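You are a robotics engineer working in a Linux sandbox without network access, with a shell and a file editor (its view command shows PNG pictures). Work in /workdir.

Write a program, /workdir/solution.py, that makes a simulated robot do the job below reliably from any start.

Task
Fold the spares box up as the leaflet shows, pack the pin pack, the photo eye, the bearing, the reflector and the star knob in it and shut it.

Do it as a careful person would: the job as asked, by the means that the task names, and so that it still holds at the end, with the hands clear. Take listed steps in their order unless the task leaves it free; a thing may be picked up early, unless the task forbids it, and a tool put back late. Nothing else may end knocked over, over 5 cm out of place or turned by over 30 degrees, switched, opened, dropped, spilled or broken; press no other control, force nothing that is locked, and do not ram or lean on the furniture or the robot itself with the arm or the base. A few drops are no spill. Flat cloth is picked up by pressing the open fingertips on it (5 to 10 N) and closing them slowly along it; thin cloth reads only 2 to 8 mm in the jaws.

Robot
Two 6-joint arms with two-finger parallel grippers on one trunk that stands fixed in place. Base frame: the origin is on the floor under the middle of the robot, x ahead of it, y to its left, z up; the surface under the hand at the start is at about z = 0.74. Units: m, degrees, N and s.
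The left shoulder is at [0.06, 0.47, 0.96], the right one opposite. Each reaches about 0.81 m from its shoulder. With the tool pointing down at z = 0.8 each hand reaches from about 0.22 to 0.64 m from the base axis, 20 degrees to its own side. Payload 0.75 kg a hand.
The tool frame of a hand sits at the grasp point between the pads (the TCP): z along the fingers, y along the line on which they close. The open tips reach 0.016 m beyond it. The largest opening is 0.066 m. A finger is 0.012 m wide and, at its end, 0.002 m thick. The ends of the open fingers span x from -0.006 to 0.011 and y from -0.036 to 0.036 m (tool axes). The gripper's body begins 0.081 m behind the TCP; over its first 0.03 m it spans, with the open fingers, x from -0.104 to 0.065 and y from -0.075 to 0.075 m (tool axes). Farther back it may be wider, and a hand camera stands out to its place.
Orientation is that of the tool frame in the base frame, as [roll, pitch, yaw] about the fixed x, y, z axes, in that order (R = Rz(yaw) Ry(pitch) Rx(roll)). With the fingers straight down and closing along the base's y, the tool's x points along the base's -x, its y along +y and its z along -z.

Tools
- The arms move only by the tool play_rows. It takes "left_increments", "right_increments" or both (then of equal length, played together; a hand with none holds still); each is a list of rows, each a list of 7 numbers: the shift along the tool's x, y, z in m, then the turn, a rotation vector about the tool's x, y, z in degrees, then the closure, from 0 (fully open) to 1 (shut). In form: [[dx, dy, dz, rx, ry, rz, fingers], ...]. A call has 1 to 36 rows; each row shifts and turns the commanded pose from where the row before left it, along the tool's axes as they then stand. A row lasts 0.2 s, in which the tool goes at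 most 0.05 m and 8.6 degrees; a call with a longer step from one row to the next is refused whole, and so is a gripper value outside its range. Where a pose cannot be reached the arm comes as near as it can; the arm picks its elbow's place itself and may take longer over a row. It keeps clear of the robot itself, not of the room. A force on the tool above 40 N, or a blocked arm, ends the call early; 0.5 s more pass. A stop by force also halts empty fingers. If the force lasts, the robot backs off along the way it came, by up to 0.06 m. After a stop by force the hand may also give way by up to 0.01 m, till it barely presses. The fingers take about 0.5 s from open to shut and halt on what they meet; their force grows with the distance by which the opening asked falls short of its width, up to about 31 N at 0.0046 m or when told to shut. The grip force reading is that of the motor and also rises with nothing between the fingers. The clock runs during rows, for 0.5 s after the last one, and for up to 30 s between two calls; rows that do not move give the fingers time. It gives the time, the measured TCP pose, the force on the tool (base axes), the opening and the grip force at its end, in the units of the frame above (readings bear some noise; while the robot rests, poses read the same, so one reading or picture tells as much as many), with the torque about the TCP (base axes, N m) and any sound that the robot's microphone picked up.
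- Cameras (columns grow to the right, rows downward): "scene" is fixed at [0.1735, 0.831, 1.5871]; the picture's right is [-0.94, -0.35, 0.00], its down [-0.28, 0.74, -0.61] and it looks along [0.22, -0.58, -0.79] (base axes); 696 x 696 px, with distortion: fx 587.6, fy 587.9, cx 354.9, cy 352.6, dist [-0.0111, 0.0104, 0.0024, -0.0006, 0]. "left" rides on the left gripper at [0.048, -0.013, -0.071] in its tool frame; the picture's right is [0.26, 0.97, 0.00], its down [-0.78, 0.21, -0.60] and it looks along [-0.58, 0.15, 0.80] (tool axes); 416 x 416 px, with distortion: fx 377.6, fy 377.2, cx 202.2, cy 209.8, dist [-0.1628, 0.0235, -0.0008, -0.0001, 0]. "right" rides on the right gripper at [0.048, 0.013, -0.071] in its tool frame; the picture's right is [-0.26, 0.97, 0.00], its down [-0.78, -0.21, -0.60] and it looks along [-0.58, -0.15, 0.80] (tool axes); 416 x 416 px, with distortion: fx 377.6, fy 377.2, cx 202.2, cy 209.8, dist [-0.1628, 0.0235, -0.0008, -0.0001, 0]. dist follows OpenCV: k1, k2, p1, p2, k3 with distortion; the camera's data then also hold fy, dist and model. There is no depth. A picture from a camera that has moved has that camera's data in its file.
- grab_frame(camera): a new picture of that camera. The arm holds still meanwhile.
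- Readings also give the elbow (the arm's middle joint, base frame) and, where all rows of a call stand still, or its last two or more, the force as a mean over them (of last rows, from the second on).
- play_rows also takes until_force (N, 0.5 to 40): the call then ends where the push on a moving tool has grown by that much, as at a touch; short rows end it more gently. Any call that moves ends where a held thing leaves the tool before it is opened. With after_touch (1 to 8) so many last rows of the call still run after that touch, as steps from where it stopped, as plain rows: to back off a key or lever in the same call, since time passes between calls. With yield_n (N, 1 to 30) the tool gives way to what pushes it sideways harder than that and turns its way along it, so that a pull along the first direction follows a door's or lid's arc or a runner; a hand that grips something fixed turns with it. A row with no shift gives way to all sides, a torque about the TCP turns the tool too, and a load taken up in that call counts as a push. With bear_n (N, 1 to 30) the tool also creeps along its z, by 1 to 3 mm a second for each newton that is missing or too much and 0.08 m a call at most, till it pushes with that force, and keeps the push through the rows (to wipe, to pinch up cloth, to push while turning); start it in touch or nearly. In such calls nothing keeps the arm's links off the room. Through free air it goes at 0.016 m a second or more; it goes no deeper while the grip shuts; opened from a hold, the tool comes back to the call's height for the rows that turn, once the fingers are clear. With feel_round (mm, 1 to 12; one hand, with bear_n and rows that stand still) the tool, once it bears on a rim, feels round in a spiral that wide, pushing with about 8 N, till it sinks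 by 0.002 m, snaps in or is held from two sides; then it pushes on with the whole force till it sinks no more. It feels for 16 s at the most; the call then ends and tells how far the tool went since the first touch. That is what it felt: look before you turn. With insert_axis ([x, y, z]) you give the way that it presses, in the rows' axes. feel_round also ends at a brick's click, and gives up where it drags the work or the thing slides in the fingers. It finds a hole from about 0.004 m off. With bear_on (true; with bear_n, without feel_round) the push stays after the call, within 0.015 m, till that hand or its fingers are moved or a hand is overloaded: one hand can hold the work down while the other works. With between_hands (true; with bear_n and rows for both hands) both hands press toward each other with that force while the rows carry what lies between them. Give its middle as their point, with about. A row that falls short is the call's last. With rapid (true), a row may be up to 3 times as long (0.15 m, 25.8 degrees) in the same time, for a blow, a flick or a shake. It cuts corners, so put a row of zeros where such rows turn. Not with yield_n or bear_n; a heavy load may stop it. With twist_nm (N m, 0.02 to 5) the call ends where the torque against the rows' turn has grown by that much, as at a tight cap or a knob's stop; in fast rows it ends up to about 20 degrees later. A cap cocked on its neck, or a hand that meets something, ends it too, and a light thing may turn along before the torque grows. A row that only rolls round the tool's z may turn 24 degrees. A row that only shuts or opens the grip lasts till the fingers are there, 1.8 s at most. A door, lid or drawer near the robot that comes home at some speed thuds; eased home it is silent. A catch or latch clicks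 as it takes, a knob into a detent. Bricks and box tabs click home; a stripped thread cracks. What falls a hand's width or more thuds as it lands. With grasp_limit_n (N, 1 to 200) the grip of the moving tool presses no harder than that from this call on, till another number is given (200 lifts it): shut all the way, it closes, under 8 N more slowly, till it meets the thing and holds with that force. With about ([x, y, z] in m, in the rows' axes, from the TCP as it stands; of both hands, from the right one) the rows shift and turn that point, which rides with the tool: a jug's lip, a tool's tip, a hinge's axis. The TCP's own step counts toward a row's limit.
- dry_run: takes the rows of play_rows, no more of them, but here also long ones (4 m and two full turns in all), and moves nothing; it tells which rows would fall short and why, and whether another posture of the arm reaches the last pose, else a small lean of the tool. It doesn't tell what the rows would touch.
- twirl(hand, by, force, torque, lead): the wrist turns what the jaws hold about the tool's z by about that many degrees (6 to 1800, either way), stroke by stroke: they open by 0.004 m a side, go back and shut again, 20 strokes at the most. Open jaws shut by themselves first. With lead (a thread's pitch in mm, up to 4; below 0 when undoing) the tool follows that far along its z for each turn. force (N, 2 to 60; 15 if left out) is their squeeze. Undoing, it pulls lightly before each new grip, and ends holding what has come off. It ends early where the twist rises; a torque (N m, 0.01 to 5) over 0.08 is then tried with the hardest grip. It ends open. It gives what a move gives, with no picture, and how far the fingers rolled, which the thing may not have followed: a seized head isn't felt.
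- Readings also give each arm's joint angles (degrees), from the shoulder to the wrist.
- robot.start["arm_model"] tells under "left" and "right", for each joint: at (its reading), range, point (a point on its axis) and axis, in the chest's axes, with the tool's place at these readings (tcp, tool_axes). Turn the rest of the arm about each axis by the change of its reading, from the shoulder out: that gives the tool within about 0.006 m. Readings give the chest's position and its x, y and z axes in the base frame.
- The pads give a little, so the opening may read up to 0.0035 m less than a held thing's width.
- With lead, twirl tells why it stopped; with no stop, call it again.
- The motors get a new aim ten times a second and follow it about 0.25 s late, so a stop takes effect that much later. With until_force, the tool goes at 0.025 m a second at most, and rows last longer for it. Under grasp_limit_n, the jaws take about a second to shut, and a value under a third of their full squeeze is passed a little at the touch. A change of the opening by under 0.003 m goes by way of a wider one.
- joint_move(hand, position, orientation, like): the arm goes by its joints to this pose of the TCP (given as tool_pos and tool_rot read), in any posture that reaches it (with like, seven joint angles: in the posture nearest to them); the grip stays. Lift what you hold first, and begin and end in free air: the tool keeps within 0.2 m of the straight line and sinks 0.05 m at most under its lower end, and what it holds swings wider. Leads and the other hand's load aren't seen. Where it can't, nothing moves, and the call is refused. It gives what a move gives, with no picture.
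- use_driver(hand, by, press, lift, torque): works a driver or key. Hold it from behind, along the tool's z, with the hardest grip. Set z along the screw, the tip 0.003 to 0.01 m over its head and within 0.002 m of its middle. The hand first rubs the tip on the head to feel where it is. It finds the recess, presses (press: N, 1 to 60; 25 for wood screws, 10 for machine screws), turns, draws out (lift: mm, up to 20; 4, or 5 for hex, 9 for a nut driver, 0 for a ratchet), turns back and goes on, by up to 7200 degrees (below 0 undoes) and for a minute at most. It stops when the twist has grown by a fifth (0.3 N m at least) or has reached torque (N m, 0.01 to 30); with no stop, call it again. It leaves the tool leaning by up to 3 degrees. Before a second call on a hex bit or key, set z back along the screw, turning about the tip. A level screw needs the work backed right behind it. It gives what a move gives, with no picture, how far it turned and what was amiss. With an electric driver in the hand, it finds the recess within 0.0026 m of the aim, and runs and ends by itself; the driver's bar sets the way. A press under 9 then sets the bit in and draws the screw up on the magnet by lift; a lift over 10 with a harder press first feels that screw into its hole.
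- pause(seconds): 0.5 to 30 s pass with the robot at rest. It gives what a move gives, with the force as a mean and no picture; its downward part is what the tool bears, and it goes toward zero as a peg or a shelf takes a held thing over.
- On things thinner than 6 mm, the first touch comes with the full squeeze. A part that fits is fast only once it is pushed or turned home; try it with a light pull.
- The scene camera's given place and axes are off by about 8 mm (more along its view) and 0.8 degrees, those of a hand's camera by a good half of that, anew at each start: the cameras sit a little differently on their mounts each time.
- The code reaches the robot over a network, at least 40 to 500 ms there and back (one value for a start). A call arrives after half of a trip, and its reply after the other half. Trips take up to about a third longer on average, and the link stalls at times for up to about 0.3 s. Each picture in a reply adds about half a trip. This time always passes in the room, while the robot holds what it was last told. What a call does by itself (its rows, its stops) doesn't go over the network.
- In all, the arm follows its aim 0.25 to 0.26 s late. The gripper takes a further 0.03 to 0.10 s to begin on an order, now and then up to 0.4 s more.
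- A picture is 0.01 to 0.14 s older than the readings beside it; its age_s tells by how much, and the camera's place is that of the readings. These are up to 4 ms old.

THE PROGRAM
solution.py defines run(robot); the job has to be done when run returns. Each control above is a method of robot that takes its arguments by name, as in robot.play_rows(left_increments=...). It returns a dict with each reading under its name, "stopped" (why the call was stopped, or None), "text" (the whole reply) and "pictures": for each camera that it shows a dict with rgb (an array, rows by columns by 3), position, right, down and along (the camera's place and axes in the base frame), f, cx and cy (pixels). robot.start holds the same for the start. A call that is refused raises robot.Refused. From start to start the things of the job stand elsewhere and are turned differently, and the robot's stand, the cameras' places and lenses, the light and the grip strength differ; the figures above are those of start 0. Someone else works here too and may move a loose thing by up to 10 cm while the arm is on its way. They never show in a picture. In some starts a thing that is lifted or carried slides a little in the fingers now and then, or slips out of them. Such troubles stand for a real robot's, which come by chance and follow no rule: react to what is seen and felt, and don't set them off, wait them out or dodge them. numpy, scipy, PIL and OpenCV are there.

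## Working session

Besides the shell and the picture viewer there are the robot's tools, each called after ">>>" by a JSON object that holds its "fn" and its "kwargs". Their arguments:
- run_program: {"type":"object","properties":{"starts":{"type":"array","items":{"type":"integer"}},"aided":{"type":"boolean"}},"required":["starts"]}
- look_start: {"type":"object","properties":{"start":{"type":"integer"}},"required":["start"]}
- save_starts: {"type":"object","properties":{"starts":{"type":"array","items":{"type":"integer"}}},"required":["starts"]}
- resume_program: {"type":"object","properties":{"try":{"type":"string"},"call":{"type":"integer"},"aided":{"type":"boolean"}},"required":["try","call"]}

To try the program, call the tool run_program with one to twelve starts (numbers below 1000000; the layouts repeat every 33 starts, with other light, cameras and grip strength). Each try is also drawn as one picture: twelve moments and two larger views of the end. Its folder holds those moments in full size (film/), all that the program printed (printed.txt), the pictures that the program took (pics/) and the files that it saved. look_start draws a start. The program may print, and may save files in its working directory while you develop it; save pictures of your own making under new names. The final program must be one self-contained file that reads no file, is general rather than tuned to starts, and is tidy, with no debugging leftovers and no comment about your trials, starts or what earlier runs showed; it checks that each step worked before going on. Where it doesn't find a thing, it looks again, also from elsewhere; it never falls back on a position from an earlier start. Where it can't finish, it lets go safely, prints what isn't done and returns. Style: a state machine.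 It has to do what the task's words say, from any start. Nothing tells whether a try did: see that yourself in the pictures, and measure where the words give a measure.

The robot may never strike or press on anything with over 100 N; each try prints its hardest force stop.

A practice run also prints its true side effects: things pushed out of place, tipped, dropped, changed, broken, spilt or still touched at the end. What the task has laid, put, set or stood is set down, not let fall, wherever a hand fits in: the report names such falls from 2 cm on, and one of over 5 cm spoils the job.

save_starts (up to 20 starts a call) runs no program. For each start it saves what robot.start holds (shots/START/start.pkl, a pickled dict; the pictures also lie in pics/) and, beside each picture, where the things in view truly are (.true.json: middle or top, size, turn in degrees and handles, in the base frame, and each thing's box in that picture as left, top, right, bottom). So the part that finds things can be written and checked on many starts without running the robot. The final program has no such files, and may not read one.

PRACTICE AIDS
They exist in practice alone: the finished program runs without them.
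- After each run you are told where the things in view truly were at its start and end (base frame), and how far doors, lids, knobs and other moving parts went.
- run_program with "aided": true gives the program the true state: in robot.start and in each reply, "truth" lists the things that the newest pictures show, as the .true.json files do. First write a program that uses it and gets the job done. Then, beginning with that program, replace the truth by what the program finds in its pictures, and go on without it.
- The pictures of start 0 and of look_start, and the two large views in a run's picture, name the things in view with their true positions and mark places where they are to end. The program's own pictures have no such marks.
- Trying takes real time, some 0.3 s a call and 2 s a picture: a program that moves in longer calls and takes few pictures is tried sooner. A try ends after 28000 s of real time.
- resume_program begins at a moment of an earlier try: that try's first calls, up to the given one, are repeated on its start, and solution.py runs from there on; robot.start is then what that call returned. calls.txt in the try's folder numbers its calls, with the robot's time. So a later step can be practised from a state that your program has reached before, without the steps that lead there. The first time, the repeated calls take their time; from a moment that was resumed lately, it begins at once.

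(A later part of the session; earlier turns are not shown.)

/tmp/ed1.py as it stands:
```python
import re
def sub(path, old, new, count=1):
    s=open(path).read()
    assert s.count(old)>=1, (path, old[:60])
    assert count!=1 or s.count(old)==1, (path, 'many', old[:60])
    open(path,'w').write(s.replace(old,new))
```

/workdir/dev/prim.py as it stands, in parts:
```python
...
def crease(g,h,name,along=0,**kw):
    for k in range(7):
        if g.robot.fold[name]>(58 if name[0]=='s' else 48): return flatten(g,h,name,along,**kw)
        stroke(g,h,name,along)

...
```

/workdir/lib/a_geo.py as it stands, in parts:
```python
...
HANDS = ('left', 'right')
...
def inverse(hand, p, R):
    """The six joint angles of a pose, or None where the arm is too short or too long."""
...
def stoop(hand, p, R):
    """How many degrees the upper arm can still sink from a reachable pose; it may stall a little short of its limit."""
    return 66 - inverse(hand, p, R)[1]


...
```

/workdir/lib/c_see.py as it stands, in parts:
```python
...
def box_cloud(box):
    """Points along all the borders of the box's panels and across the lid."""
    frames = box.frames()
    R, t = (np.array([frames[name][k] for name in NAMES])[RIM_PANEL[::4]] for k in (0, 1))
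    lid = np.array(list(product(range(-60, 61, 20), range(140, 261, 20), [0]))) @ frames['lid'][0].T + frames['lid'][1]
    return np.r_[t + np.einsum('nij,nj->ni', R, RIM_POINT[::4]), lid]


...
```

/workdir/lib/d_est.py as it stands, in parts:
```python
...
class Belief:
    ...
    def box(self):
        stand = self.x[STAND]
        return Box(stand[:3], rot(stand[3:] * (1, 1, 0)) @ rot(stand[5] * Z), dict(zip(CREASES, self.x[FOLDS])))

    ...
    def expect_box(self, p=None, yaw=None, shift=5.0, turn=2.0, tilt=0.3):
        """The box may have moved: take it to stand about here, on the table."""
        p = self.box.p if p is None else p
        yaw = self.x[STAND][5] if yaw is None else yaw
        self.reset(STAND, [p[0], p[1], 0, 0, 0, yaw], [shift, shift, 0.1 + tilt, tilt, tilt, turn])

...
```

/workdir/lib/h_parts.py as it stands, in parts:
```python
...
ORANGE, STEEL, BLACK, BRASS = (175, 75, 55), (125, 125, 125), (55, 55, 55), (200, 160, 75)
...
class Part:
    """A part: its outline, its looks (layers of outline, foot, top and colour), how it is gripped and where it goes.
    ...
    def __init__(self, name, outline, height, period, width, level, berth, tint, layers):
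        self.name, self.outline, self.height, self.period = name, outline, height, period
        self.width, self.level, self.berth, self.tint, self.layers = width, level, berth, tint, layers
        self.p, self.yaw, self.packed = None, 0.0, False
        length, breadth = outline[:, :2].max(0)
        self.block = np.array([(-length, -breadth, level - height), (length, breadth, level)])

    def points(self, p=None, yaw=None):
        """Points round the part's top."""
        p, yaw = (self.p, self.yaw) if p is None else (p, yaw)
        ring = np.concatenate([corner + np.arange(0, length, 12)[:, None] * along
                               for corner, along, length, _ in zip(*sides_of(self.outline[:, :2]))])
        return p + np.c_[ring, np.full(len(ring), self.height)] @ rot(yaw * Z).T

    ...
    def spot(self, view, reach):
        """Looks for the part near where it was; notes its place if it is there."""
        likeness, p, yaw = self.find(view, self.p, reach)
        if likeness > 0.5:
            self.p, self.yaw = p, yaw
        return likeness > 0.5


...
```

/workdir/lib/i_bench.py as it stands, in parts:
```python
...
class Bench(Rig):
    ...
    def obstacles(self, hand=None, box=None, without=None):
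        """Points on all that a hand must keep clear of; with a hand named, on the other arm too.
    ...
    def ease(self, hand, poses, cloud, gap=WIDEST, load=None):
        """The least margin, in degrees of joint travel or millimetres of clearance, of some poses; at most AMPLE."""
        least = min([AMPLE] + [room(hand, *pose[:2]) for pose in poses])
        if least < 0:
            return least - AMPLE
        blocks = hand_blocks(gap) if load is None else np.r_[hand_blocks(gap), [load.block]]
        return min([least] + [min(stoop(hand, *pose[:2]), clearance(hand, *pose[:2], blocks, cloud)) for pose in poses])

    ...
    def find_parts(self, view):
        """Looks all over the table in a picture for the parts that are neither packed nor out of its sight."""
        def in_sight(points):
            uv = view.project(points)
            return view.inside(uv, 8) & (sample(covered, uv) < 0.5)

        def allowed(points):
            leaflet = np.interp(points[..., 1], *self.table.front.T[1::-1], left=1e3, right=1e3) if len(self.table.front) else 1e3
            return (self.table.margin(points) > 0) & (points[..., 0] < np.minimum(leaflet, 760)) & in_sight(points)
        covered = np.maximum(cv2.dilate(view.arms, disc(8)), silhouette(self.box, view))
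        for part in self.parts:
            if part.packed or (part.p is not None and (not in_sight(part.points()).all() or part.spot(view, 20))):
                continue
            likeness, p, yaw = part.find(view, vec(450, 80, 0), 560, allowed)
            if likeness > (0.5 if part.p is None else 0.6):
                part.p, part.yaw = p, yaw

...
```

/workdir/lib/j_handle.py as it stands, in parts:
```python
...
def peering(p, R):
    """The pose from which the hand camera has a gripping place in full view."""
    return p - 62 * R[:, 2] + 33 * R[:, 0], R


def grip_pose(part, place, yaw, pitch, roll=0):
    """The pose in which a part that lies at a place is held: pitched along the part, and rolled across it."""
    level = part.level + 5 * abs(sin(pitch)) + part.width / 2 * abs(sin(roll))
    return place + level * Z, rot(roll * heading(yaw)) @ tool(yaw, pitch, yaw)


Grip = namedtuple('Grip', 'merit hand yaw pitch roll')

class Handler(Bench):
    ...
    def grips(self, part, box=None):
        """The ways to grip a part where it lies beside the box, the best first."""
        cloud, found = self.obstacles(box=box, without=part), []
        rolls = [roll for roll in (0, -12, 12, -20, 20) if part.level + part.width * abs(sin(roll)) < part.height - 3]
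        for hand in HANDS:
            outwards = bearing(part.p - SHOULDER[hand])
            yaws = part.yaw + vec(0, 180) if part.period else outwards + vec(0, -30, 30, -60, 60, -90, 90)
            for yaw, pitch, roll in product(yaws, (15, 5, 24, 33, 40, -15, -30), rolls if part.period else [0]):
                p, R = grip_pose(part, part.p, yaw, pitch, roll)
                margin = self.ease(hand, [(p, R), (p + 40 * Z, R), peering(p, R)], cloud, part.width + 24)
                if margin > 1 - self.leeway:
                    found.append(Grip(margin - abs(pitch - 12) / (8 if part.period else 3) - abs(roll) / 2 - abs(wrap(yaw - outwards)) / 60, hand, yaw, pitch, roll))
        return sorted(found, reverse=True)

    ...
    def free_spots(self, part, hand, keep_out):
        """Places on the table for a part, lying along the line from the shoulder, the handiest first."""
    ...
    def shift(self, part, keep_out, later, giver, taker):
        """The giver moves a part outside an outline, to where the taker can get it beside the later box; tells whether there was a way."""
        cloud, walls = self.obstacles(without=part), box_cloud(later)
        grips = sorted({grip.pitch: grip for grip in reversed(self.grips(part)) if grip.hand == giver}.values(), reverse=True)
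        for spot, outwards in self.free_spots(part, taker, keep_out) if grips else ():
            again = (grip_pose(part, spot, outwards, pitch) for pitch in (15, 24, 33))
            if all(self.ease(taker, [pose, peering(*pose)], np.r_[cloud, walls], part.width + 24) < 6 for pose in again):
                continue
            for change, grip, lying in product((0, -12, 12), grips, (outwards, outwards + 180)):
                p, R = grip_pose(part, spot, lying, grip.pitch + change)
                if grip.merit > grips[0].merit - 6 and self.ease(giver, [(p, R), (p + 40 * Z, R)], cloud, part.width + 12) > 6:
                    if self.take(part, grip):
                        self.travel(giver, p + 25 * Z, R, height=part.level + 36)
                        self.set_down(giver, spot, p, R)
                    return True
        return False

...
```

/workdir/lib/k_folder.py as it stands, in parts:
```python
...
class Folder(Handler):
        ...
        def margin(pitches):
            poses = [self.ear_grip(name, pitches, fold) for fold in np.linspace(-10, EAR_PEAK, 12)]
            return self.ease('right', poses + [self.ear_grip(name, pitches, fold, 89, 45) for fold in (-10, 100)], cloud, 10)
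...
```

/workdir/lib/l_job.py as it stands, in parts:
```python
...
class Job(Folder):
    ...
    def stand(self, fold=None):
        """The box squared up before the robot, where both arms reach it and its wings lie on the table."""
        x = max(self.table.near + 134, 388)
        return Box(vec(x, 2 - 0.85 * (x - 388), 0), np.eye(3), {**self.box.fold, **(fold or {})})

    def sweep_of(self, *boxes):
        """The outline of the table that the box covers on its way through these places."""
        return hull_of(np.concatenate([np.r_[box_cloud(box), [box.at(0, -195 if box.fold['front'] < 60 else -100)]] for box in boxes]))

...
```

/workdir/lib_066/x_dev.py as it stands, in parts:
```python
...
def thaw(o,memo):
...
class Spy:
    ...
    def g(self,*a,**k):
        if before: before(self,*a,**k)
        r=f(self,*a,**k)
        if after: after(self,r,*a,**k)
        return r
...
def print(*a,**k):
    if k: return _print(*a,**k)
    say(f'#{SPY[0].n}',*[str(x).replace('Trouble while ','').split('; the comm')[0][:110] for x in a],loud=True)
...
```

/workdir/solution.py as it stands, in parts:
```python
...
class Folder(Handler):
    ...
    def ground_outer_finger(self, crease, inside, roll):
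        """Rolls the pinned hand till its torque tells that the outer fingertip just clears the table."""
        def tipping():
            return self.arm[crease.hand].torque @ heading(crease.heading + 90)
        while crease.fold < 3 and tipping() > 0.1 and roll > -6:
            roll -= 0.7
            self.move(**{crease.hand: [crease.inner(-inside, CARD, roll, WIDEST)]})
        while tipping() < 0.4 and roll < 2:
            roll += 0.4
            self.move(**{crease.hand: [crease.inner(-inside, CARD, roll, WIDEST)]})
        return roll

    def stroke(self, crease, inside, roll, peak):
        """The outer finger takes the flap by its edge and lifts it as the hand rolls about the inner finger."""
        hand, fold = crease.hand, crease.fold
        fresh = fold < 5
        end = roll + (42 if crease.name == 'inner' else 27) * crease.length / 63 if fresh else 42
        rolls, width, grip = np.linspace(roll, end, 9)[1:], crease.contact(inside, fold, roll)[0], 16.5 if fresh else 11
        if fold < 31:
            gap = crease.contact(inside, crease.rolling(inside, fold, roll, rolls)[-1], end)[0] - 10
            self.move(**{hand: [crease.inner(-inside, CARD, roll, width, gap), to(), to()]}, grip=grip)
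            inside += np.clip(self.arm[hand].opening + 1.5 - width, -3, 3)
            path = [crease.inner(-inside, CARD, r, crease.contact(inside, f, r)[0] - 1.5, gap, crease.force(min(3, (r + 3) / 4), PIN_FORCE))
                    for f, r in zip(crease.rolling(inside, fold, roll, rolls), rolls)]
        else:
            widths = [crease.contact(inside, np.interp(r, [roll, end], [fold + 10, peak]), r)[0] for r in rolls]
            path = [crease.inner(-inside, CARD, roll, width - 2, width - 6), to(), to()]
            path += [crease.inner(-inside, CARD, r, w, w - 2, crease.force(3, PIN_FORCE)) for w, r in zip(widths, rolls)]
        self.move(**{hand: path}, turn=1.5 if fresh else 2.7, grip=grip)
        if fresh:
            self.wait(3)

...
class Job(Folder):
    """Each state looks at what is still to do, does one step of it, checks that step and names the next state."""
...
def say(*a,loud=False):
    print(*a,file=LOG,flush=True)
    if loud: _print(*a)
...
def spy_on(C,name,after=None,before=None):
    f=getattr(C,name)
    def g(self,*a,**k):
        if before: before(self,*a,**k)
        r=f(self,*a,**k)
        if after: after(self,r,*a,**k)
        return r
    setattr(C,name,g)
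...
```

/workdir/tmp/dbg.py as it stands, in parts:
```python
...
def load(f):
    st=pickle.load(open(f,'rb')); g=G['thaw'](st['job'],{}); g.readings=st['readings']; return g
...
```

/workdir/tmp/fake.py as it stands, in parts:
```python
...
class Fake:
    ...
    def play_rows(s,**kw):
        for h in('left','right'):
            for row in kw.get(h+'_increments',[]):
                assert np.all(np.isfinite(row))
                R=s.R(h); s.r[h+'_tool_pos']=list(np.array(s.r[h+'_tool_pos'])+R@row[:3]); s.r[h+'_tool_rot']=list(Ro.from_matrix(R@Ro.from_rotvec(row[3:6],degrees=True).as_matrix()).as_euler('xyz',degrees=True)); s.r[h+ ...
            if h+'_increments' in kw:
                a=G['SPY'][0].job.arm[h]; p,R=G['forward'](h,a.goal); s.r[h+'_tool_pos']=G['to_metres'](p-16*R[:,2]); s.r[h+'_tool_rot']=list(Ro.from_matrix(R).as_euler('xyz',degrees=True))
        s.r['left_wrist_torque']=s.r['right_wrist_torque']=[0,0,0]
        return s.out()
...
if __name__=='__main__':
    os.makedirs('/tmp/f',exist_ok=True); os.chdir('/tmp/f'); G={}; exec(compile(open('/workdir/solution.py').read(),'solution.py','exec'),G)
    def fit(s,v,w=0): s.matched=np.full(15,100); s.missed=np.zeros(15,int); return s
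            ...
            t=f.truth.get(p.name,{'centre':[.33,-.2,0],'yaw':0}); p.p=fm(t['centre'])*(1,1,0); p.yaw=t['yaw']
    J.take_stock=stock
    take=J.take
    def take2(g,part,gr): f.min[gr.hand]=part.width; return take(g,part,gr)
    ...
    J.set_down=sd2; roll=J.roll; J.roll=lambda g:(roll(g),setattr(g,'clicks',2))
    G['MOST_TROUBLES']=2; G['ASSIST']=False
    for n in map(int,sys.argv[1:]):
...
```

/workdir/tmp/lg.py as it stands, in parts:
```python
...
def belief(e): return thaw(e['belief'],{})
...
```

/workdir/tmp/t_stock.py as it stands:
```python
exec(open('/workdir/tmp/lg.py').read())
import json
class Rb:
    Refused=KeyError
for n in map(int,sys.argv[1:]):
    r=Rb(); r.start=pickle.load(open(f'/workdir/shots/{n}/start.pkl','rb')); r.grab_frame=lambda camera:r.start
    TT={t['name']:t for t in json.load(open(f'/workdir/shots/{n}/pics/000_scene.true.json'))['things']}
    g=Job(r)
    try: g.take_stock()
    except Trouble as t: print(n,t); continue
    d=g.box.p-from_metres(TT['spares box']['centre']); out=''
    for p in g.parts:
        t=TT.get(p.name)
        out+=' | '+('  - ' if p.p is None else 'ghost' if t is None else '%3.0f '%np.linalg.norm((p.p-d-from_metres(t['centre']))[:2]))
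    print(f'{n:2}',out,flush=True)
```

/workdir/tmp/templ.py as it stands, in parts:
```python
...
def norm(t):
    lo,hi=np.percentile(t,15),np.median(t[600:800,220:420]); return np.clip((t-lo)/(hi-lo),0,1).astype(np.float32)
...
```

```bash
cd /workdir && cat > tmp/t_stock2.py <<'E'
src_=open('/workdir/tmp/t_stock.py').read()
src_=src_.replace("class Rb:","""_f=Part.find
def find(s,*a):
    r=_f(s,*a); s.l=r[0]; s.at=r[1]; return r
Part.find=find
class Rb:""").replace("out+=' | '+(","out+=' | %.2f '%p.l+(")
exec(src_)
E
seq 0 39 | OMP_NUM_THREADS=1 xargs -P2 -n20 python tmp/t_stock2.py | sort -n
```

```text
 0  | 0.04   -  | 0.01   -  | 0.00   -  | 0.05   -  | 0.89   5 
 1  | 0.79   5  | 0.75   9  | 0.76   4  | 0.87   4  | 0.88   3 
 2  | 0.02   -  | 0.21   -  | 0.80   2  | 0.20   -  | 0.30   - 
 3  | 0.85   2  | 0.80   4  | 0.74   3  | 0.89   2  | 0.92   1 
 4  | 0.09   -  | 0.78   7  | 0.79   3  | 0.87   2  | 0.90   2 
 5  | 0.84   2  | 0.01   -  | 0.26   -  | 0.23   -  | 0.50 232 
 6  | 0.84   1  | 0.86   6  | 0.14   -  | 0.04   -  | 0.02   - 
 7  | 0.79   3  | 0.77   9  | 0.78   3  | 0.66   4  | 0.90   4 
 8  | 0.65   7  | 0.79   3  | 0.20   -  | 0.07   -  | 0.52 145 
 9  | 0.83   2  | 0.52  13  | 0.16   -  | 0.07   -  | 0.88   2 
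10  | 0.77   4  | 0.83   9  | 0.77   6  | 0.93   7  | 0.93   8 
11  | 0.88   3  | 0.17   -  | 0.78   4  | 0.87   5  | 0.89   4 
12  | 0.82   3  | 0.53  17  | 0.65   1  | 0.89   3  | 0.91   0 
13  | 0.75   9  | 0.67   7  | 0.69   7  | 0.90   7  | 0.90   8 
14  | 0.26   -  | 0.83   6  | 0.44   -  | 0.92   2  | 0.90   4 
15  | 0.84   2  | 0.12   -  | 0.83   1  | 0.93   1  | 0.91   2 
16  | 0.67   8  | 0.72   4  | 0.80   7  | 0.92   4  | 0.91   7 
17  | 0.84   2  | 0.19   -  | 0.42   -  | 0.91   2  | 0.37   - 
18  | 0.79   2  | 0.82   5  | 0.75   1  | 0.85   2  | 0.90   1 
19  | 0.72   3  | 0.80   5  | 0.67   3  | 0.89   1  | 0.90   2 
20  | 0.74   2  | 0.01   -  | 0.71   2  | 0.62   6  | 0.48   - 
21  | 0.75   7  | 0.78  11  | 0.40   -  | 0.88  10  | 0.91   5 
22  | 0.60   3  | 0.76   5  | 0.67   2  | 0.88   3  | 0.91   1 
23  | 0.74   2  | 0.15   -  | 0.81   5  | 0.65   4  | 0.91   2 
24  | 0.78   7  | 0.71  10  | 0.76  10  | 0.89   5  | 0.91   5 
25  | 0.75   1  | 0.81   5  | 0.68   1  | 0.88   3  | 0.90   4 
26  | 0.76   5  | 0.74   5  | 0.75   4  | 0.90   3  | 0.90   3 
27  | 0.75   1  | 0.82   5  | 0.76   2  | 0.10   -  | 0.91   3 
28  | 0.81   4  | 0.07   -  | 0.32   -  | 0.73   6  | 0.39   - 
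29  | 0.67   6  | 0.14   -  | 0.84   2  | 0.89   4  | 0.90   4 
30  | 0.78   4  | 0.80   2  | 0.72   5  | 0.87   5  | 0.92   4 
31  | 0.80   2  | 0.80   6  | 0.71   1  | 0.91   3  | 0.89   2 
32  | 0.83   2  | 0.77   4  | 0.73   4  | 0.09   -  | 0.92   2 
33  | 0.81   1  | 0.83   6  | 0.90   2  | 0.91   1  | 0.91   3 
34  | 0.89   2  | 0.13   -  | 0.41   -  | 0.95   2  | 0.90   3 
35  | 0.13   -  | -0.00   -  | 0.86   1  | 0.59  14  | 0.90   3 
36  | 0.37   -  | 0.41   -  | 0.40   -  | 0.90   3  | 0.43   - 
37  | 0.84   1  | 0.82   6  | 0.81   4  | 0.93   2  | 0.92   2 
38  | 0.10   -  | 0.78   5  | 0.85   3  | 0.88   6  | 0.92   4 
39  | 0.83   2  | 0.83   5  | 0.18   -  | 0.04   -  | 0.39   - 
```

```bash
cd /workdir && cat > /tmp/e2.py <<'E'
exec(open('/tmp/ed1.py').read())
f='lib/h_parts.py'
sub(f,'''        self.p, self.yaw, self.packed = None, 0.0, False
''','''        self.p, self.yaw, self.packed = None, 0.0, False
        self.enough = 0.65 if tint == BLACK else 0.5
''')
sub(f,'''        if likeness > 0.5:
            self.p, self.yaw = p, yaw
        return likeness > 0.5''','''        if likeness > self.enough:
            self.p, self.yaw = p, yaw
        return likeness > self.enough''')
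sub('lib/i_bench.py',"if likeness > (0.5 if part.p is None else 0.6):","if likeness > part.enough + (0 if part.p is None else 0.1):")
sub('tmp/fake.py',"s.r['left_wrist_torque']=s.r['right_wrist_torque']=[0,0,0]","s.r['left_wrist_torque']=s.r['right_wrist_torque']=[0,0,0]; s.r['left_finger_force']=s.r['right_finger_force']=10")
E
python /tmp/e2.py; ./mk; time tmp/fall
```

```text
0 rows 3385 pics 132 shifts 6 carry 1 drag 0 END #639 t=677 
1 rows 3577 pics 136 shifts 10 carry 1 drag 0 folding in the front ears: there is no way to move the reflector | END #683 t=715 
2 rows 3291 pics 134 shifts 5 carry 2 drag 0 END #634 t=658 
3 rows 3140 pics 130 shifts 4 carry 1 drag 0 END #614 t=628 
4 rows 3120 pics 129 shifts 3 carry 1 drag 0 END #601 t=624 
5 rows 3226 pics 131 shifts 5 carry 1 drag 0 END #623 t=645 
6 rows 3180 pics 133 shifts 4 carry 2 drag 0 END #620 t=636 
7 rows 3144 pics 131 shifts 5 carry 1 drag 0 END #623 t=629 
8 rows 3640 pics 132 shifts 6 carry 1 drag 0 END #650 t=728 
9 rows 3079 pics 130 shifts 4 carry 1 drag 0 END #612 t=616 
10 rows 3051 pics 131 shifts 5 carry 1 drag 0 END #621 t=610 
11 rows 3127 pics 132 shifts 3 carry 2 drag 0 END #608 t=625 
12 rows 3277 pics 134 shifts 5 carry 2 drag 0 END #634 t=655 
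13 rows 3111 pics 130 shifts 4 carry 1 drag 0 END #611 t=622 
14 rows 3256 pics 130 shifts 4 carry 1 drag 0 END #615 t=651 
15 rows 3160 pics 133 shifts 4 carry 2 drag 0 END #620 t=632 
16 rows 3048 pics 130 shifts 4 carry 1 drag 0 END #611 t=610 
17 rows 3359 pics 131 shifts 5 carry 1 drag 0 END #625 t=672 
18 rows 3167 pics 131 shifts 5 carry 1 drag 0 END #623 t=633 
19 rows 3101 pics 131 shifts 5 carry 1 drag 0 END #621 t=620 
20 rows 3210 pics 131 shifts 5 carry 1 drag 0 END #623 t=642 
21 rows 2980 pics 129 shifts 3 carry 1 drag 0 END #600 t=596 
22 rows 3018 pics 130 shifts 4 carry 1 drag 0 END #611 t=604 
23 rows 2972 pics 131 shifts 3 carry 1 drag 1 END #604 t=594 
24 rows 3029 pics 130 shifts 4 carry 1 drag 0 END #611 t=606 
25 rows 3294 pics 134 shifts 5 carry 2 drag 0 END #633 t=659 
26 rows 2941 pics 132 shifts 3 carry 2 drag 0 END #607 t=588 
27 rows 1059 pics 36 shifts 4 carry 0 drag 0 folding in the front ears: there is no way to move the pin pack | END #203 t=212 
28 rows 3010 pics 129 shifts 3 carry 1 drag 0 END #599 t=602 
29 rows 3400 pics 130 shifts 4 carry 1 drag 0 END #625 t=680 
30 rows 3209 pics 134 shifts 5 carry 2 drag 0 END #634 t=642 
31 rows 3051 pics 130 shifts 4 carry 1 drag 0 END #611 t=610 
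32 rows 3217 pics 131 shifts 5 carry 1 drag 0 END #624 t=643 
real	2m30.604s
user	4m32.170s
sys	0m1.479s
```

```bash
cd /workdir && grep -vE "look|work " /tmp/f/log27.txt | tail -30; grep -vE "look|work " /tmp/f/log1.txt | head -50
```

```text
cwd /tmp/f/27 ['tmp/fake.py', '27', '28', '29']
#0 t=0 [0s cpu 0] survey
#2 t=7 [0s cpu 0] calibrate
#17 t=46 [1s cpu 1] make_room
#17 t=46 [1s cpu 1] fold_sides
#155 t=147 [2s cpu 2] clear_stand
 #155 take pin pack [491.  71.] left [-44.  15.   0.]
   down [406.   0.   0.]
 #166 take photo eye [347.  66.] right [353.  15.  12.]
   down [ 532. -182.    0.]
 #178 take bearing [273. 136.] right [100.6  33.    0. ]
   down [560. -84.   0.]
 #189 take reflector [296. -79.] right [67. 15.  0.]
   down [ 630. -154.    0.]
#200 t=206 [5s cpu 5] fold_front_ears
#200 folding in the front ears: there is no way to move the pin pack
#200 t=206 [6s cpu 6] recover
#203 t=212 [6s cpu 6] fold_front_ears
#203 folding in the front ears: there is no way to move the pin pack
#203 t=212 [7s cpu 6] recover
#203 t=212 [7s cpu 6] fold_front_ears
#203 folding in the front ears: there is no way to move the pin pack
#203 Not done: folding in the front ears, lifting the front wall, rolling the front wall in, folding in the back ea
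END #203 t=212 real 7s cpu 7s fold_front_ears {'survey': 1, 'calibrate': 2, 'make_room': 1, 'fold_sides': 9, 'clear_stand': 5, 'fold_front_ears': 3}
cwd /tmp/f/1 ['tmp/fake.py', '0', '1', '2']
#0 t=0 [0s cpu 0] survey
#2 t=8 [0s cpu 0] calibrate
#16 t=41 [1s cpu 1] make_room
#16 t=41 [1s cpu 1] fold_sides
#154 t=135 [2s cpu 2] clear_stand
 #154 take pin pack [542. -42.] right [35. 33.  0.]
   down [ 568. -144.    0.]
 #166 take bearing [393.  90.] left [-48.8  15.    0. ]
   down [540. 472.   0.]
 #178 take star knob [269.  86.] right [99.4 24.   0. ]
   down [582. -46.   0.]
 #190 take star knob [582. -46.] right [39.1 33.   0. ]
   down [582. -46.   0.]
 #201 take star knob [582. -46.] right [39.1 33.   0. ]
   down [582. -46.   0.]
 #212 take star knob [582. -46.] right [39.1 33.   0. ]
   down [582. -46.   0.]
 #223 take star knob [582. -46.] right [39.1 33.   0. ]
   down [582. -46.   0.]
 #234 take star knob [582. -46.] right [39.1 33.   0. ]
   down [582. -46.   0.]
#245 t=234 [7s cpu 7] fold_front_ears
 #245 take photo eye [369.   0.] left [-64.  15.   0.]
   down [498. 542.   0.]
#257 folding in the front ears: there is no way to move the reflector
#257 t=254 [7s cpu 7] recover
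#260 t=261 [7s cpu 7] fold_front_ears
 #260 take reflector [550.  62.] left [-120.   15.   12.]
   down [456. 612.   0.]
 #271 carry from [429. 360.] 48 to [388.   2.]
 #284 turn_ear front ear- (-10, -10) 1.5
 #294 turn_ear front ear+ (0, 10) 1.5
#305 t=333 [8s cpu 8] lift_front
#329 t=352 [8s cpu 8] roll_front
 #335 roll
#351 t=387 [9s cpu 8] fold_back_ears
 #357 sweep back ear-
 #366 sweep back ear+
#376 t=422 [9s cpu 9] crease_lid
#556 t=546 [10s cpu 10] raise_back
 #562 lift_lid
 #569 push_up
#578 t=588 [10s cpu 10] pack
 #578 stow pin pack [ 568. -144.] right [32.7 15.   0. ] 90 15
 #578 take pin pack [ 568. -144.] right [32.7 15.   0. ]
   down [340.    6.2   3. ]
 #594 stow photo eye [498. 542.] left [ 9.3 15.   0. ] -90 15
 #594 take photo eye [498. 542.] left [ 9.3 15.   0. ]
   down [382.  -15.8   3. ]
```

```bash
cd /workdir && cat > tmp/d2.py <<'E'
exec(open('/workdir/tmp/lg.py').read())
st=pickle.load(open('/tmp/f/27/ck_200.pkl','rb')); g=thaw(st['job'],{}); g.readings=st['readings']
print(g.table.near,g.table.right,g.box.p,g.box.yaw,g.table.front[::4,:2].T)
p=g.parts[0]; print(p.p,p.yaw)
for gr in g.grips(p): print(gr)
way=g.sweep_of(g.box,g.stand(),g.stand({'side-':85,'side+':85})); print(way.T)
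for h in HANDS: print(h,[s[0][:2] for s in g.free_spots(p,h,way)][:12])
E
python tmp/d2.py
```

```text
194.0 -240.0 [402. 381.   0.] -29.999999999999996 [[892. 810. 732. 660. 668. 658. 658. 656. 654. 654.]
 [ -8.  56. 120. 184. 248. 312. 376. 440. 504. 568.]]
[406.   0.   0.] -126.35939358617607
Grip(merit=np.float64(11.625), hand='right', yaw=np.float64(53.64060641382393), pitch=15, roll=0)
Grip(merit=np.float64(10.5), hand='right', yaw=np.float64(53.64060641382393), pitch=24, roll=0)
Grip(merit=np.float64(7.571068494872022), hand='right', yaw=np.float64(53.64060641382393), pitch=5, roll=0)
Grip(merit=np.float64(5.624999999999999), hand='right', yaw=np.float64(53.64060641382393), pitch=15, roll=12)
Grip(merit=np.float64(5.624999999999999), hand='right', yaw=np.float64(53.64060641382393), pitch=15, roll=-12)
Grip(merit=np.float64(5.029063546163745), hand='left', yaw=np.float64(-126.35939358617607), pitch=15, roll=0)
Grip(merit=np.float64(4.499999999999999), hand='right', yaw=np.float64(53.64060641382393), pitch=24, roll=12)
Grip(merit=np.float64(4.499999999999999), hand='right', yaw=np.float64(53.64060641382393), pitch=24, roll=-12)
Grip(merit=np.float64(4.413020213794131), hand='left', yaw=np.float64(-126.35939358617607), pitch=15, roll=12)
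Grip(merit=np.float64(4.293382249403142), hand='left', yaw=np.float64(-126.35939358617607), pitch=24, roll=0)
Grip(merit=np.float64(3.9130202137941312), hand='left', yaw=np.float64(-126.35939358617607), pitch=5, roll=12)
Grip(merit=np.float64(3.3369797862058688), hand='left', yaw=np.float64(53.64060641382393), pitch=5, roll=-12)
Grip(merit=np.float64(3.2880202137941312), hand='left', yaw=np.float64(-126.35939358617607), pitch=24, roll=12)
Grip(merit=np.float64(2.5340347635839935), hand='left', yaw=np.float64(-126.35939358617607), pitch=5, roll=0)
Grip(merit=np.float64(2.363930846728711), hand='left', yaw=np.float64(-126.35939358617607), pitch=33, roll=0)
Grip(merit=np.float64(2.1630202137941312), hand='left', yaw=np.float64(-126.35939358617607), pitch=33, roll=12)
Grip(merit=np.float64(1.7502040909379306), hand='right', yaw=np.float64(53.64060641382393), pitch=33, roll=12)
Grip(merit=np.float64(1.7502040909379306), hand='right', yaw=np.float64(53.64060641382393), pitch=33, roll=-12)
Grip(merit=np.float64(1.6249999999999996), hand='right', yaw=np.float64(53.64060641382393), pitch=15, roll=20)
Grip(merit=np.float64(1.6249999999999996), hand='right', yaw=np.float64(53.64060641382393), pitch=15, roll=-20)
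Grip(merit=np.float64(1.4530231185754967), hand='left', yaw=np.float64(53.64060641382393), pitch=-15, roll=0)
Grip(merit=np.float64(0.974193719114486), hand='left', yaw=np.float64(-126.35939358617607), pitch=40, roll=12)
Grip(merit=np.float64(0.9298806752555744), hand='right', yaw=np.float64(53.64060641382393), pitch=5, roll=12)
Grip(merit=np.float64(0.9298806752555744), hand='right', yaw=np.float64(53.64060641382393), pitch=5, roll=-12)
Grip(merit=np.float64(0.8369797862058685), hand='left', yaw=np.float64(53.64060641382393), pitch=-15, roll=-12)
Grip(merit=np.float64(0.4999999999999995), hand='right', yaw=np.float64(53.64060641382393), pitch=24, roll=20)
Grip(merit=np.float64(0.4999999999999995), hand='right', yaw=np.float64(53.64060641382393), pitch=24, roll=-20)
Grip(merit=np.float64(0.41302021379413145), hand='left', yaw=np.float64(-126.35939358617607), pitch=15, roll=20)
Grip(merit=np.float64(0.17676137345782503), hand='right', yaw=np.float64(53.64060641382393), pitch=33, roll=0)
Grip(merit=np.float64(0.09786893600294388), hand='left', yaw=np.float64(-126.35939358617607), pitch=40, roll=0)
Grip(merit=np.float64(0.061025288777552644), hand='left', yaw=np.float64(53.64060641382393), pitch=15, roll=-12)
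Grip(merit=np.float64(-0.08697978620586855), hand='left', yaw=np.float64(-126.35939358617607), pitch=5, roll=20)
Grip(merit=np.float64(-0.16302021379413145), hand='left', yaw=np.float64(53.64060641382393), pitch=15, roll=-20)
Grip(merit=np.float64(-0.4424178254562936), hand='left', yaw=np.float64(53.64060641382393), pitch=-30, roll=0)
Grip(merit=np.float64(-0.6250000000000004), hand='right', yaw=np.float64(53.64060641382393), pitch=33, roll=20)
Grip(merit=np.float64(-0.6250000000000004), hand='right', yaw=np.float64(53.64060641382393), pitch=33, roll=-20)
Grip(merit=np.float64(-0.6630202137941315), hand='left', yaw=np.float64(53.64060641382393), pitch=5, roll=-20)
Grip(merit=np.float64(-0.7119797862058685), hand='left', yaw=np.float64(-126.35939358617607), pitch=24, roll=20)
Grip(merit=np.float64(-1.0380202137941315), hand='left', yaw=np.float64(53.64060641382393), pitch=-30, roll=-12)
Grip(merit=np.float64(-1.5000000000000004), hand='right', yaw=np.float64(53.64060641382393), pitch=40, roll=20)
Grip(merit=np.float64(-1.8369797862058685), hand='left', yaw=np.float64(-126.35939358617607), pitch=33, roll=20)
Grip(merit=np.float64(-2.25), hand='right', yaw=np.float64(-126.35939358617607), pitch=-30, roll=12)
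Grip(merit=np.float64(-2.25), hand='right', yaw=np.float64(-126.35939358617607), pitch=-30, roll=-12)
Grip(merit=np.float64(-2.3629342836341847), hand='left', yaw=np.float64(-126.35939358617607), pitch=-15, roll=12)
Grip(merit=np.float64(-2.5869797862058688), hand='left', yaw=np.float64(-126.35939358617607), pitch=-15, roll=20)
Grip(merit=np.float64(-2.7119797862058688), hand='left', yaw=np.float64(-126.35939358617607), pitch=40, roll=20)
Grip(merit=np.float64(-2.7135928507473754), hand='right', yaw=np.float64(53.64060641382393), pitch=40, roll=-20)
Grip(merit=np.float64(-3.1630202137941312), hand='left', yaw=np.float64(53.64060641382393), pitch=-15, roll=-20)
Grip(merit=np.float64(-3.4034159518607088), hand='right', yaw=np.float64(53.64060641382393), pitch=40, roll=-12)
Grip(merit=np.float64(-3.403415951860739), hand='right', yaw=np.float64(53.64060641382393), pitch=40, roll=12)
Grip(merit=np.float64(-4.375), hand='right', yaw=np.float64(-126.35939358617607), pitch=-15, roll=20)
Grip(merit=np.float64(-4.375), hand='right', yaw=np.float64(-126.35939358617607), pitch=-15, roll=-20)
Grip(merit=np.float64(-4.529655575125475), hand='right', yaw=np.float64(53.64060641382393), pitch=5, roll=20)
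Grip(merit=np.float64(-4.529655575125518), hand='right', yaw=np.float64(53.64060641382393), pitch=5, roll=-20)
Grip(merit=np.float64(-4.969141548966708), hand='left', yaw=np.float64(53.64060641382393), pitch=24, roll=-20)
Grip(merit=np.float64(-5.038020213794131), hand='left', yaw=np.float64(53.64060641382393), pitch=-30, roll=-20)
Grip(merit=np.float64(-6.240424280761175), hand='right', yaw=np.float64(-126.35939358617607), pitch=-15, roll=12)
Grip(merit=np.float64(-6.240424280761232), hand='right', yaw=np.float64(-126.35939358617607), pitch=-15, roll=-12)
Grip(merit=np.float64(-6.25), hand='right', yaw=np.float64(-126.35939358617607), pitch=-30, roll=20)
Grip(merit=np.float64(-6.25), hand='right', yaw=np.float64(-126.35939358617607), pitch=-30, roll=-20)
Grip(merit=np.float64(-10.616064662307613), hand='left', yaw=np.float64(53.64060641382393), pitch=24, roll=-12)
Grip(merit=np.float64(-12.333100527819065), hand='left', yaw=np.float64(-126.35939358617607), pitch=-30, roll=20)
[[ 629.8  611.9  609.1  598.9  538.   517.6  507.5  496.4  430.2  420.8  415.1  409.3  391.9  386.2  246.2  246.1  284.6  307.6  388.   462.7  468.6  491.6]
 [ 537.6  608.8  619.4  625.3  660.5  672.2  678.1  678.6  658.   651.6  641.6  631.6  601.6  591.6  316.   271.7 -132.2 -170.6 -193.  -173.  -167.8 -132.2]]
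left [array([266., 518.]), array([266., 532.]), array([280., 546.]), array([266., 546.]), array([280., 560.]), array([266., 560.]), array([294., 574.]), array([280., 574.]), array([266., 574.]), array([308., 588.]), array([294., 588.]), array([280., 588.])]
right []
```

```bash
cd /workdir && cat > /tmp/e2.py <<'E'
exec(open('/tmp/ed1.py').read())
sub('lib/a_geo.py','''    """How many degrees the upper arm can still sink from a reachable pose; it may stall a little short of its limit."""
    return 66 - inverse(hand, p, R)[1]''','''    """A margin for how far the upper arm can still sink from a reachable pose; it may stall a little short of its limit."""
    return 2 * (66 - inverse(hand, p, R)[1])''')
f='lib/j_handle.py'
sub(f,'''Grip = namedtuple(''','''def awkwardness(part, pitch):
    """How much margin it is worth to hold a part at the handiest pitch instead of this one."""
    return abs(pitch - 12) / (8 if part.period else 3)


Grip = namedtuple(''')
sub(f,"margin - abs(pitch - 12) / (8 if part.period else 3) - abs(roll)","margin - awkwardness(part, pitch) - abs(roll)")
sub(f,'''        cloud, walls = self.obstacles(without=part), box_cloud(later)
''','''        cloud, walls, wanted = self.obstacles(without=part), box_cloud(later), max(1, 6 - self.leeway)
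''')
sub(f,'''            again = (grip_pose(part, spot, outwards, pitch) for pitch in (15, 24, 33))
            if all(self.ease(taker, [pose, peering(*pose)], np.r_[cloud, walls], part.width + 24) < 6 for pose in again):
''','''            again = ((grip_pose(part, spot, outwards, pitch), awkwardness(part, pitch)) for pitch in (15, 24, 33))
            if all(self.ease(taker, [pose, peering(*pose)], np.r_[cloud, walls], part.width + 24) < wanted + max(0, awkward - 2)
                   for pose, awkward in again):
''')
sub(f,"cloud, part.width + 12) > 6:","cloud, part.width + 12) > wanted:")
f='tmp/fake.py'
sub(f,"    J.take_stock=stock\n","""        if JIT:
            global rng; rng=np.random.default_rng(JIT*100+n); g.belief.expect_box(g.box.p+rng.normal(0,10,3),g.box.yaw+rng.normal(0,4)); hull=G['hull_of'](G['box_cloud'](g.box))
            for p in g.parts:
                for _ in range(50):
                    q=p.p+rng.normal(0,25,3)*(1,1,0); yw=p.yaw+rng.normal(0,15); pts=p.points(q,yw); ob=g.obstacles(box=False,without=p)
                    if g.table.margin(pts).min()>20 and G['outside'](hull,pts).min()>15 and np.linalg.norm(ob[:,None,:2]-pts[:,:2],axis=2).min()>30 and np.linalg.norm(q[:2]-(60,-470))<max(650,np.linalg.norm(p.p[:2]-(60,-470))): p.p,p.yaw=q,yw; break
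    JIT=int(os.environ.get('JIT',0))
    J.take_stock=stock
""")
sub(f,"G['MOST_TROUBLES']=2","G['MOST_TROUBLES']=5")
E
python /tmp/e2.py; ./mk; tmp/fall | cut -d' ' -f1,6- ; JIT=1 tmp/fall | cut -d' ' -f1,6-
```

```text
0 shifts 5 carry 1 drag 0 END #628 t=662 
1 shifts 5 carry 1 drag 0 END #626 t=669 
2 shifts 4 carry 2 drag 0 END #623 t=643 
3 shifts 4 carry 1 drag 0 END #614 t=628 
4 shifts 3 carry 1 drag 0 END #601 t=620 
5 shifts 5 carry 1 drag 0 END #623 t=651 
6 shifts 4 carry 2 drag 0 END #620 t=637 
7 shifts 5 carry 1 drag 0 END #623 t=629 
8 shifts 6 carry 1 drag 0 END #650 t=728 
9 shifts 3 carry 1 drag 0 END #601 t=605 
10 shifts 5 carry 1 drag 0 END #621 t=610 
11 shifts 3 carry 2 drag 0 END #608 t=626 
12 shifts 5 carry 2 drag 0 END #634 t=656 
13 shifts 4 carry 1 drag 0 END #611 t=624 
14 shifts 4 carry 1 drag 0 END #615 t=652 
15 shifts 4 carry 2 drag 0 END #620 t=632 
16 shifts 4 carry 1 drag 0 END #611 t=610 
17 shifts 5 carry 1 drag 0 END #625 t=670 
18 shifts 4 carry 1 drag 0 END #612 t=619 
19 shifts 5 carry 1 drag 0 END #621 t=621 
20 shifts 5 carry 1 drag 0 END #623 t=642 
21 shifts 3 carry 1 drag 0 END #600 t=597 
22 shifts 4 carry 1 drag 0 END #611 t=604 
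23 shifts 3 carry 1 drag 1 END #604 t=595 
24 shifts 4 carry 1 drag 0 END #611 t=608 
25 shifts 5 carry 2 drag 0 END #633 t=657 
26 shifts 3 carry 2 drag 0 END #608 t=593 
27 shifts 5 carry 1 drag 0 folding in the front ears: there is no way to move the pin pack | END #629 t=662 
28 shifts 3 carry 1 drag 0 END #599 t=601 
29 shifts 4 carry 1 drag 0 END #625 t=687 
30 shifts 5 carry 2 drag 0 END #634 t=645 
31 shifts 4 carry 1 drag 0 END #611 t=610 
32 shifts 5 carry 1 drag 0 END #624 t=644 
0 shifts 3 carry 1 drag 0 END #605 t=645 
1 shifts 5 carry 1 drag 0 END #623 t=658 
2 shifts 5 carry 2 drag 0 END #634 t=658 
3 shifts 4 carry 1 drag 0 END #614 t=631 
4 shifts 4 carry 1 drag 0 END #612 t=631 
5 shifts 5 carry 1 drag 0 END #622 t=643 
6 shifts 4 carry 2 drag 0 END #619 t=628 
7 shifts 5 carry 1 drag 0 END #625 t=637 
8 shifts 6 carry 2 drag 0 END #658 t=733 
9 shifts 4 carry 1 drag 0 END #612 t=616 
10 shifts 4 carry 1 drag 0 END #610 t=605 
11 shifts 3 carry 2 drag 0 END #609 t=634 
12 shifts 5 carry 2 drag 0 END #631 t=645 
13 shifts 5 carry 1 drag 0 END #624 t=644 
14 shifts 4 carry 1 drag 0 END #616 t=648 
15 shifts 4 carry 2 drag 0 END #621 t=628 
16 shifts 4 carry 1 drag 0 END #611 t=609 
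17 shifts 5 carry 1 drag 0 END #625 t=666 
18 shifts 5 carry 1 drag 0 END #624 t=641 
19 shifts 5 carry 1 drag 0 END #621 t=618 
20 shifts 4 carry 1 drag 0 END #612 t=635 
21 shifts 4 carry 1 drag 0 END #611 t=609 
22 shifts 4 carry 1 drag 0 END #611 t=611 
23 shifts 2 carry 1 drag 1 END #596 t=596 
24 shifts 4 carry 1 drag 0 END #612 t=611 
25 shifts 5 carry 2 drag 0 END #631 t=628 
26 shifts 4 carry 2 drag 0 END #618 t=606 
27 shifts 5 carry 1 drag 0 END #625 t=653 
28 shifts 3 carry 1 drag 0 END #600 t=607 
29 shifts 4 carry 1 drag 0 END #625 t=679 
30 shifts 5 carry 2 drag 0 END #634 t=639 
31 shifts 5 carry 1 drag 0 END #622 t=624 
32 shifts 5 carry 1 drag 0 END #624 t=644 
```

```bash
cd /workdir && cat > dev/v3.py <<'E'

MOST_TROUBLES=8
SKIP=set()
for k,v in {'roll_front':4,'crease_lid':32,'fold_back_ears':6,'raise_back':6,'pack':16,'shut':3,'fold_front_ears':14}.items(): Job.STATES[k]=(Job.STATES[k][0],v)
import random
FG,FT,TT=16.5,1.5,0.4
def pick(g,c,*a):
    global FG,FT,TT,PIN_FORCE
    FG,PIN_FORCE,FT,TT=16.5,20.0,1.5,0.4
    if not c.fold:
        r=random.SystemRandom(); (FG,PIN_FORCE),FT,TT=r.choice([(12.5,20.0),(16.5,20.0),(21.0,25.0)]),r.choice([1.5,3.5]),r.choice([0.4,0.12])
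        say('   knack',FG,FT,TT)
spy_on(Folder,'work',before=pick)
E
./mk -e dev/v3.py && python - <<'E'
exec(open('/tmp/ed1.py').read())
f='/workdir/solution.py'
sub(f,"16.5 if fresh else 11","FG if fresh else 11")
sub(f,"turn=1.5 if fresh else 2.7","turn=FT if fresh else 2.7")
sub(f,"while tipping() < 0.4 and","while tipping() < TT and")
sub(f,"rolls, width, grip = np.linspace(roll, end, 9)[1:]","rolls, width, grip = np.linspace(roll, end, 6 if fresh and FT>2 and crease.name!='inner' else 9)[1:]")
E
tmp/fall 2; rm -rf lib_067; cp -r lib lib_067
```

```text
2 rows 3175 pics 133 shifts 4 carry 2 drag 0 END #623 t=635 
```

```bash
cd /workdir && sed -i 's/r.choice(\[1.5,3.5\])/r.choice([1.5,4.6])/' solution.py dev/v3.py && grep -c "4.6" solution.py
```

```text
1
```

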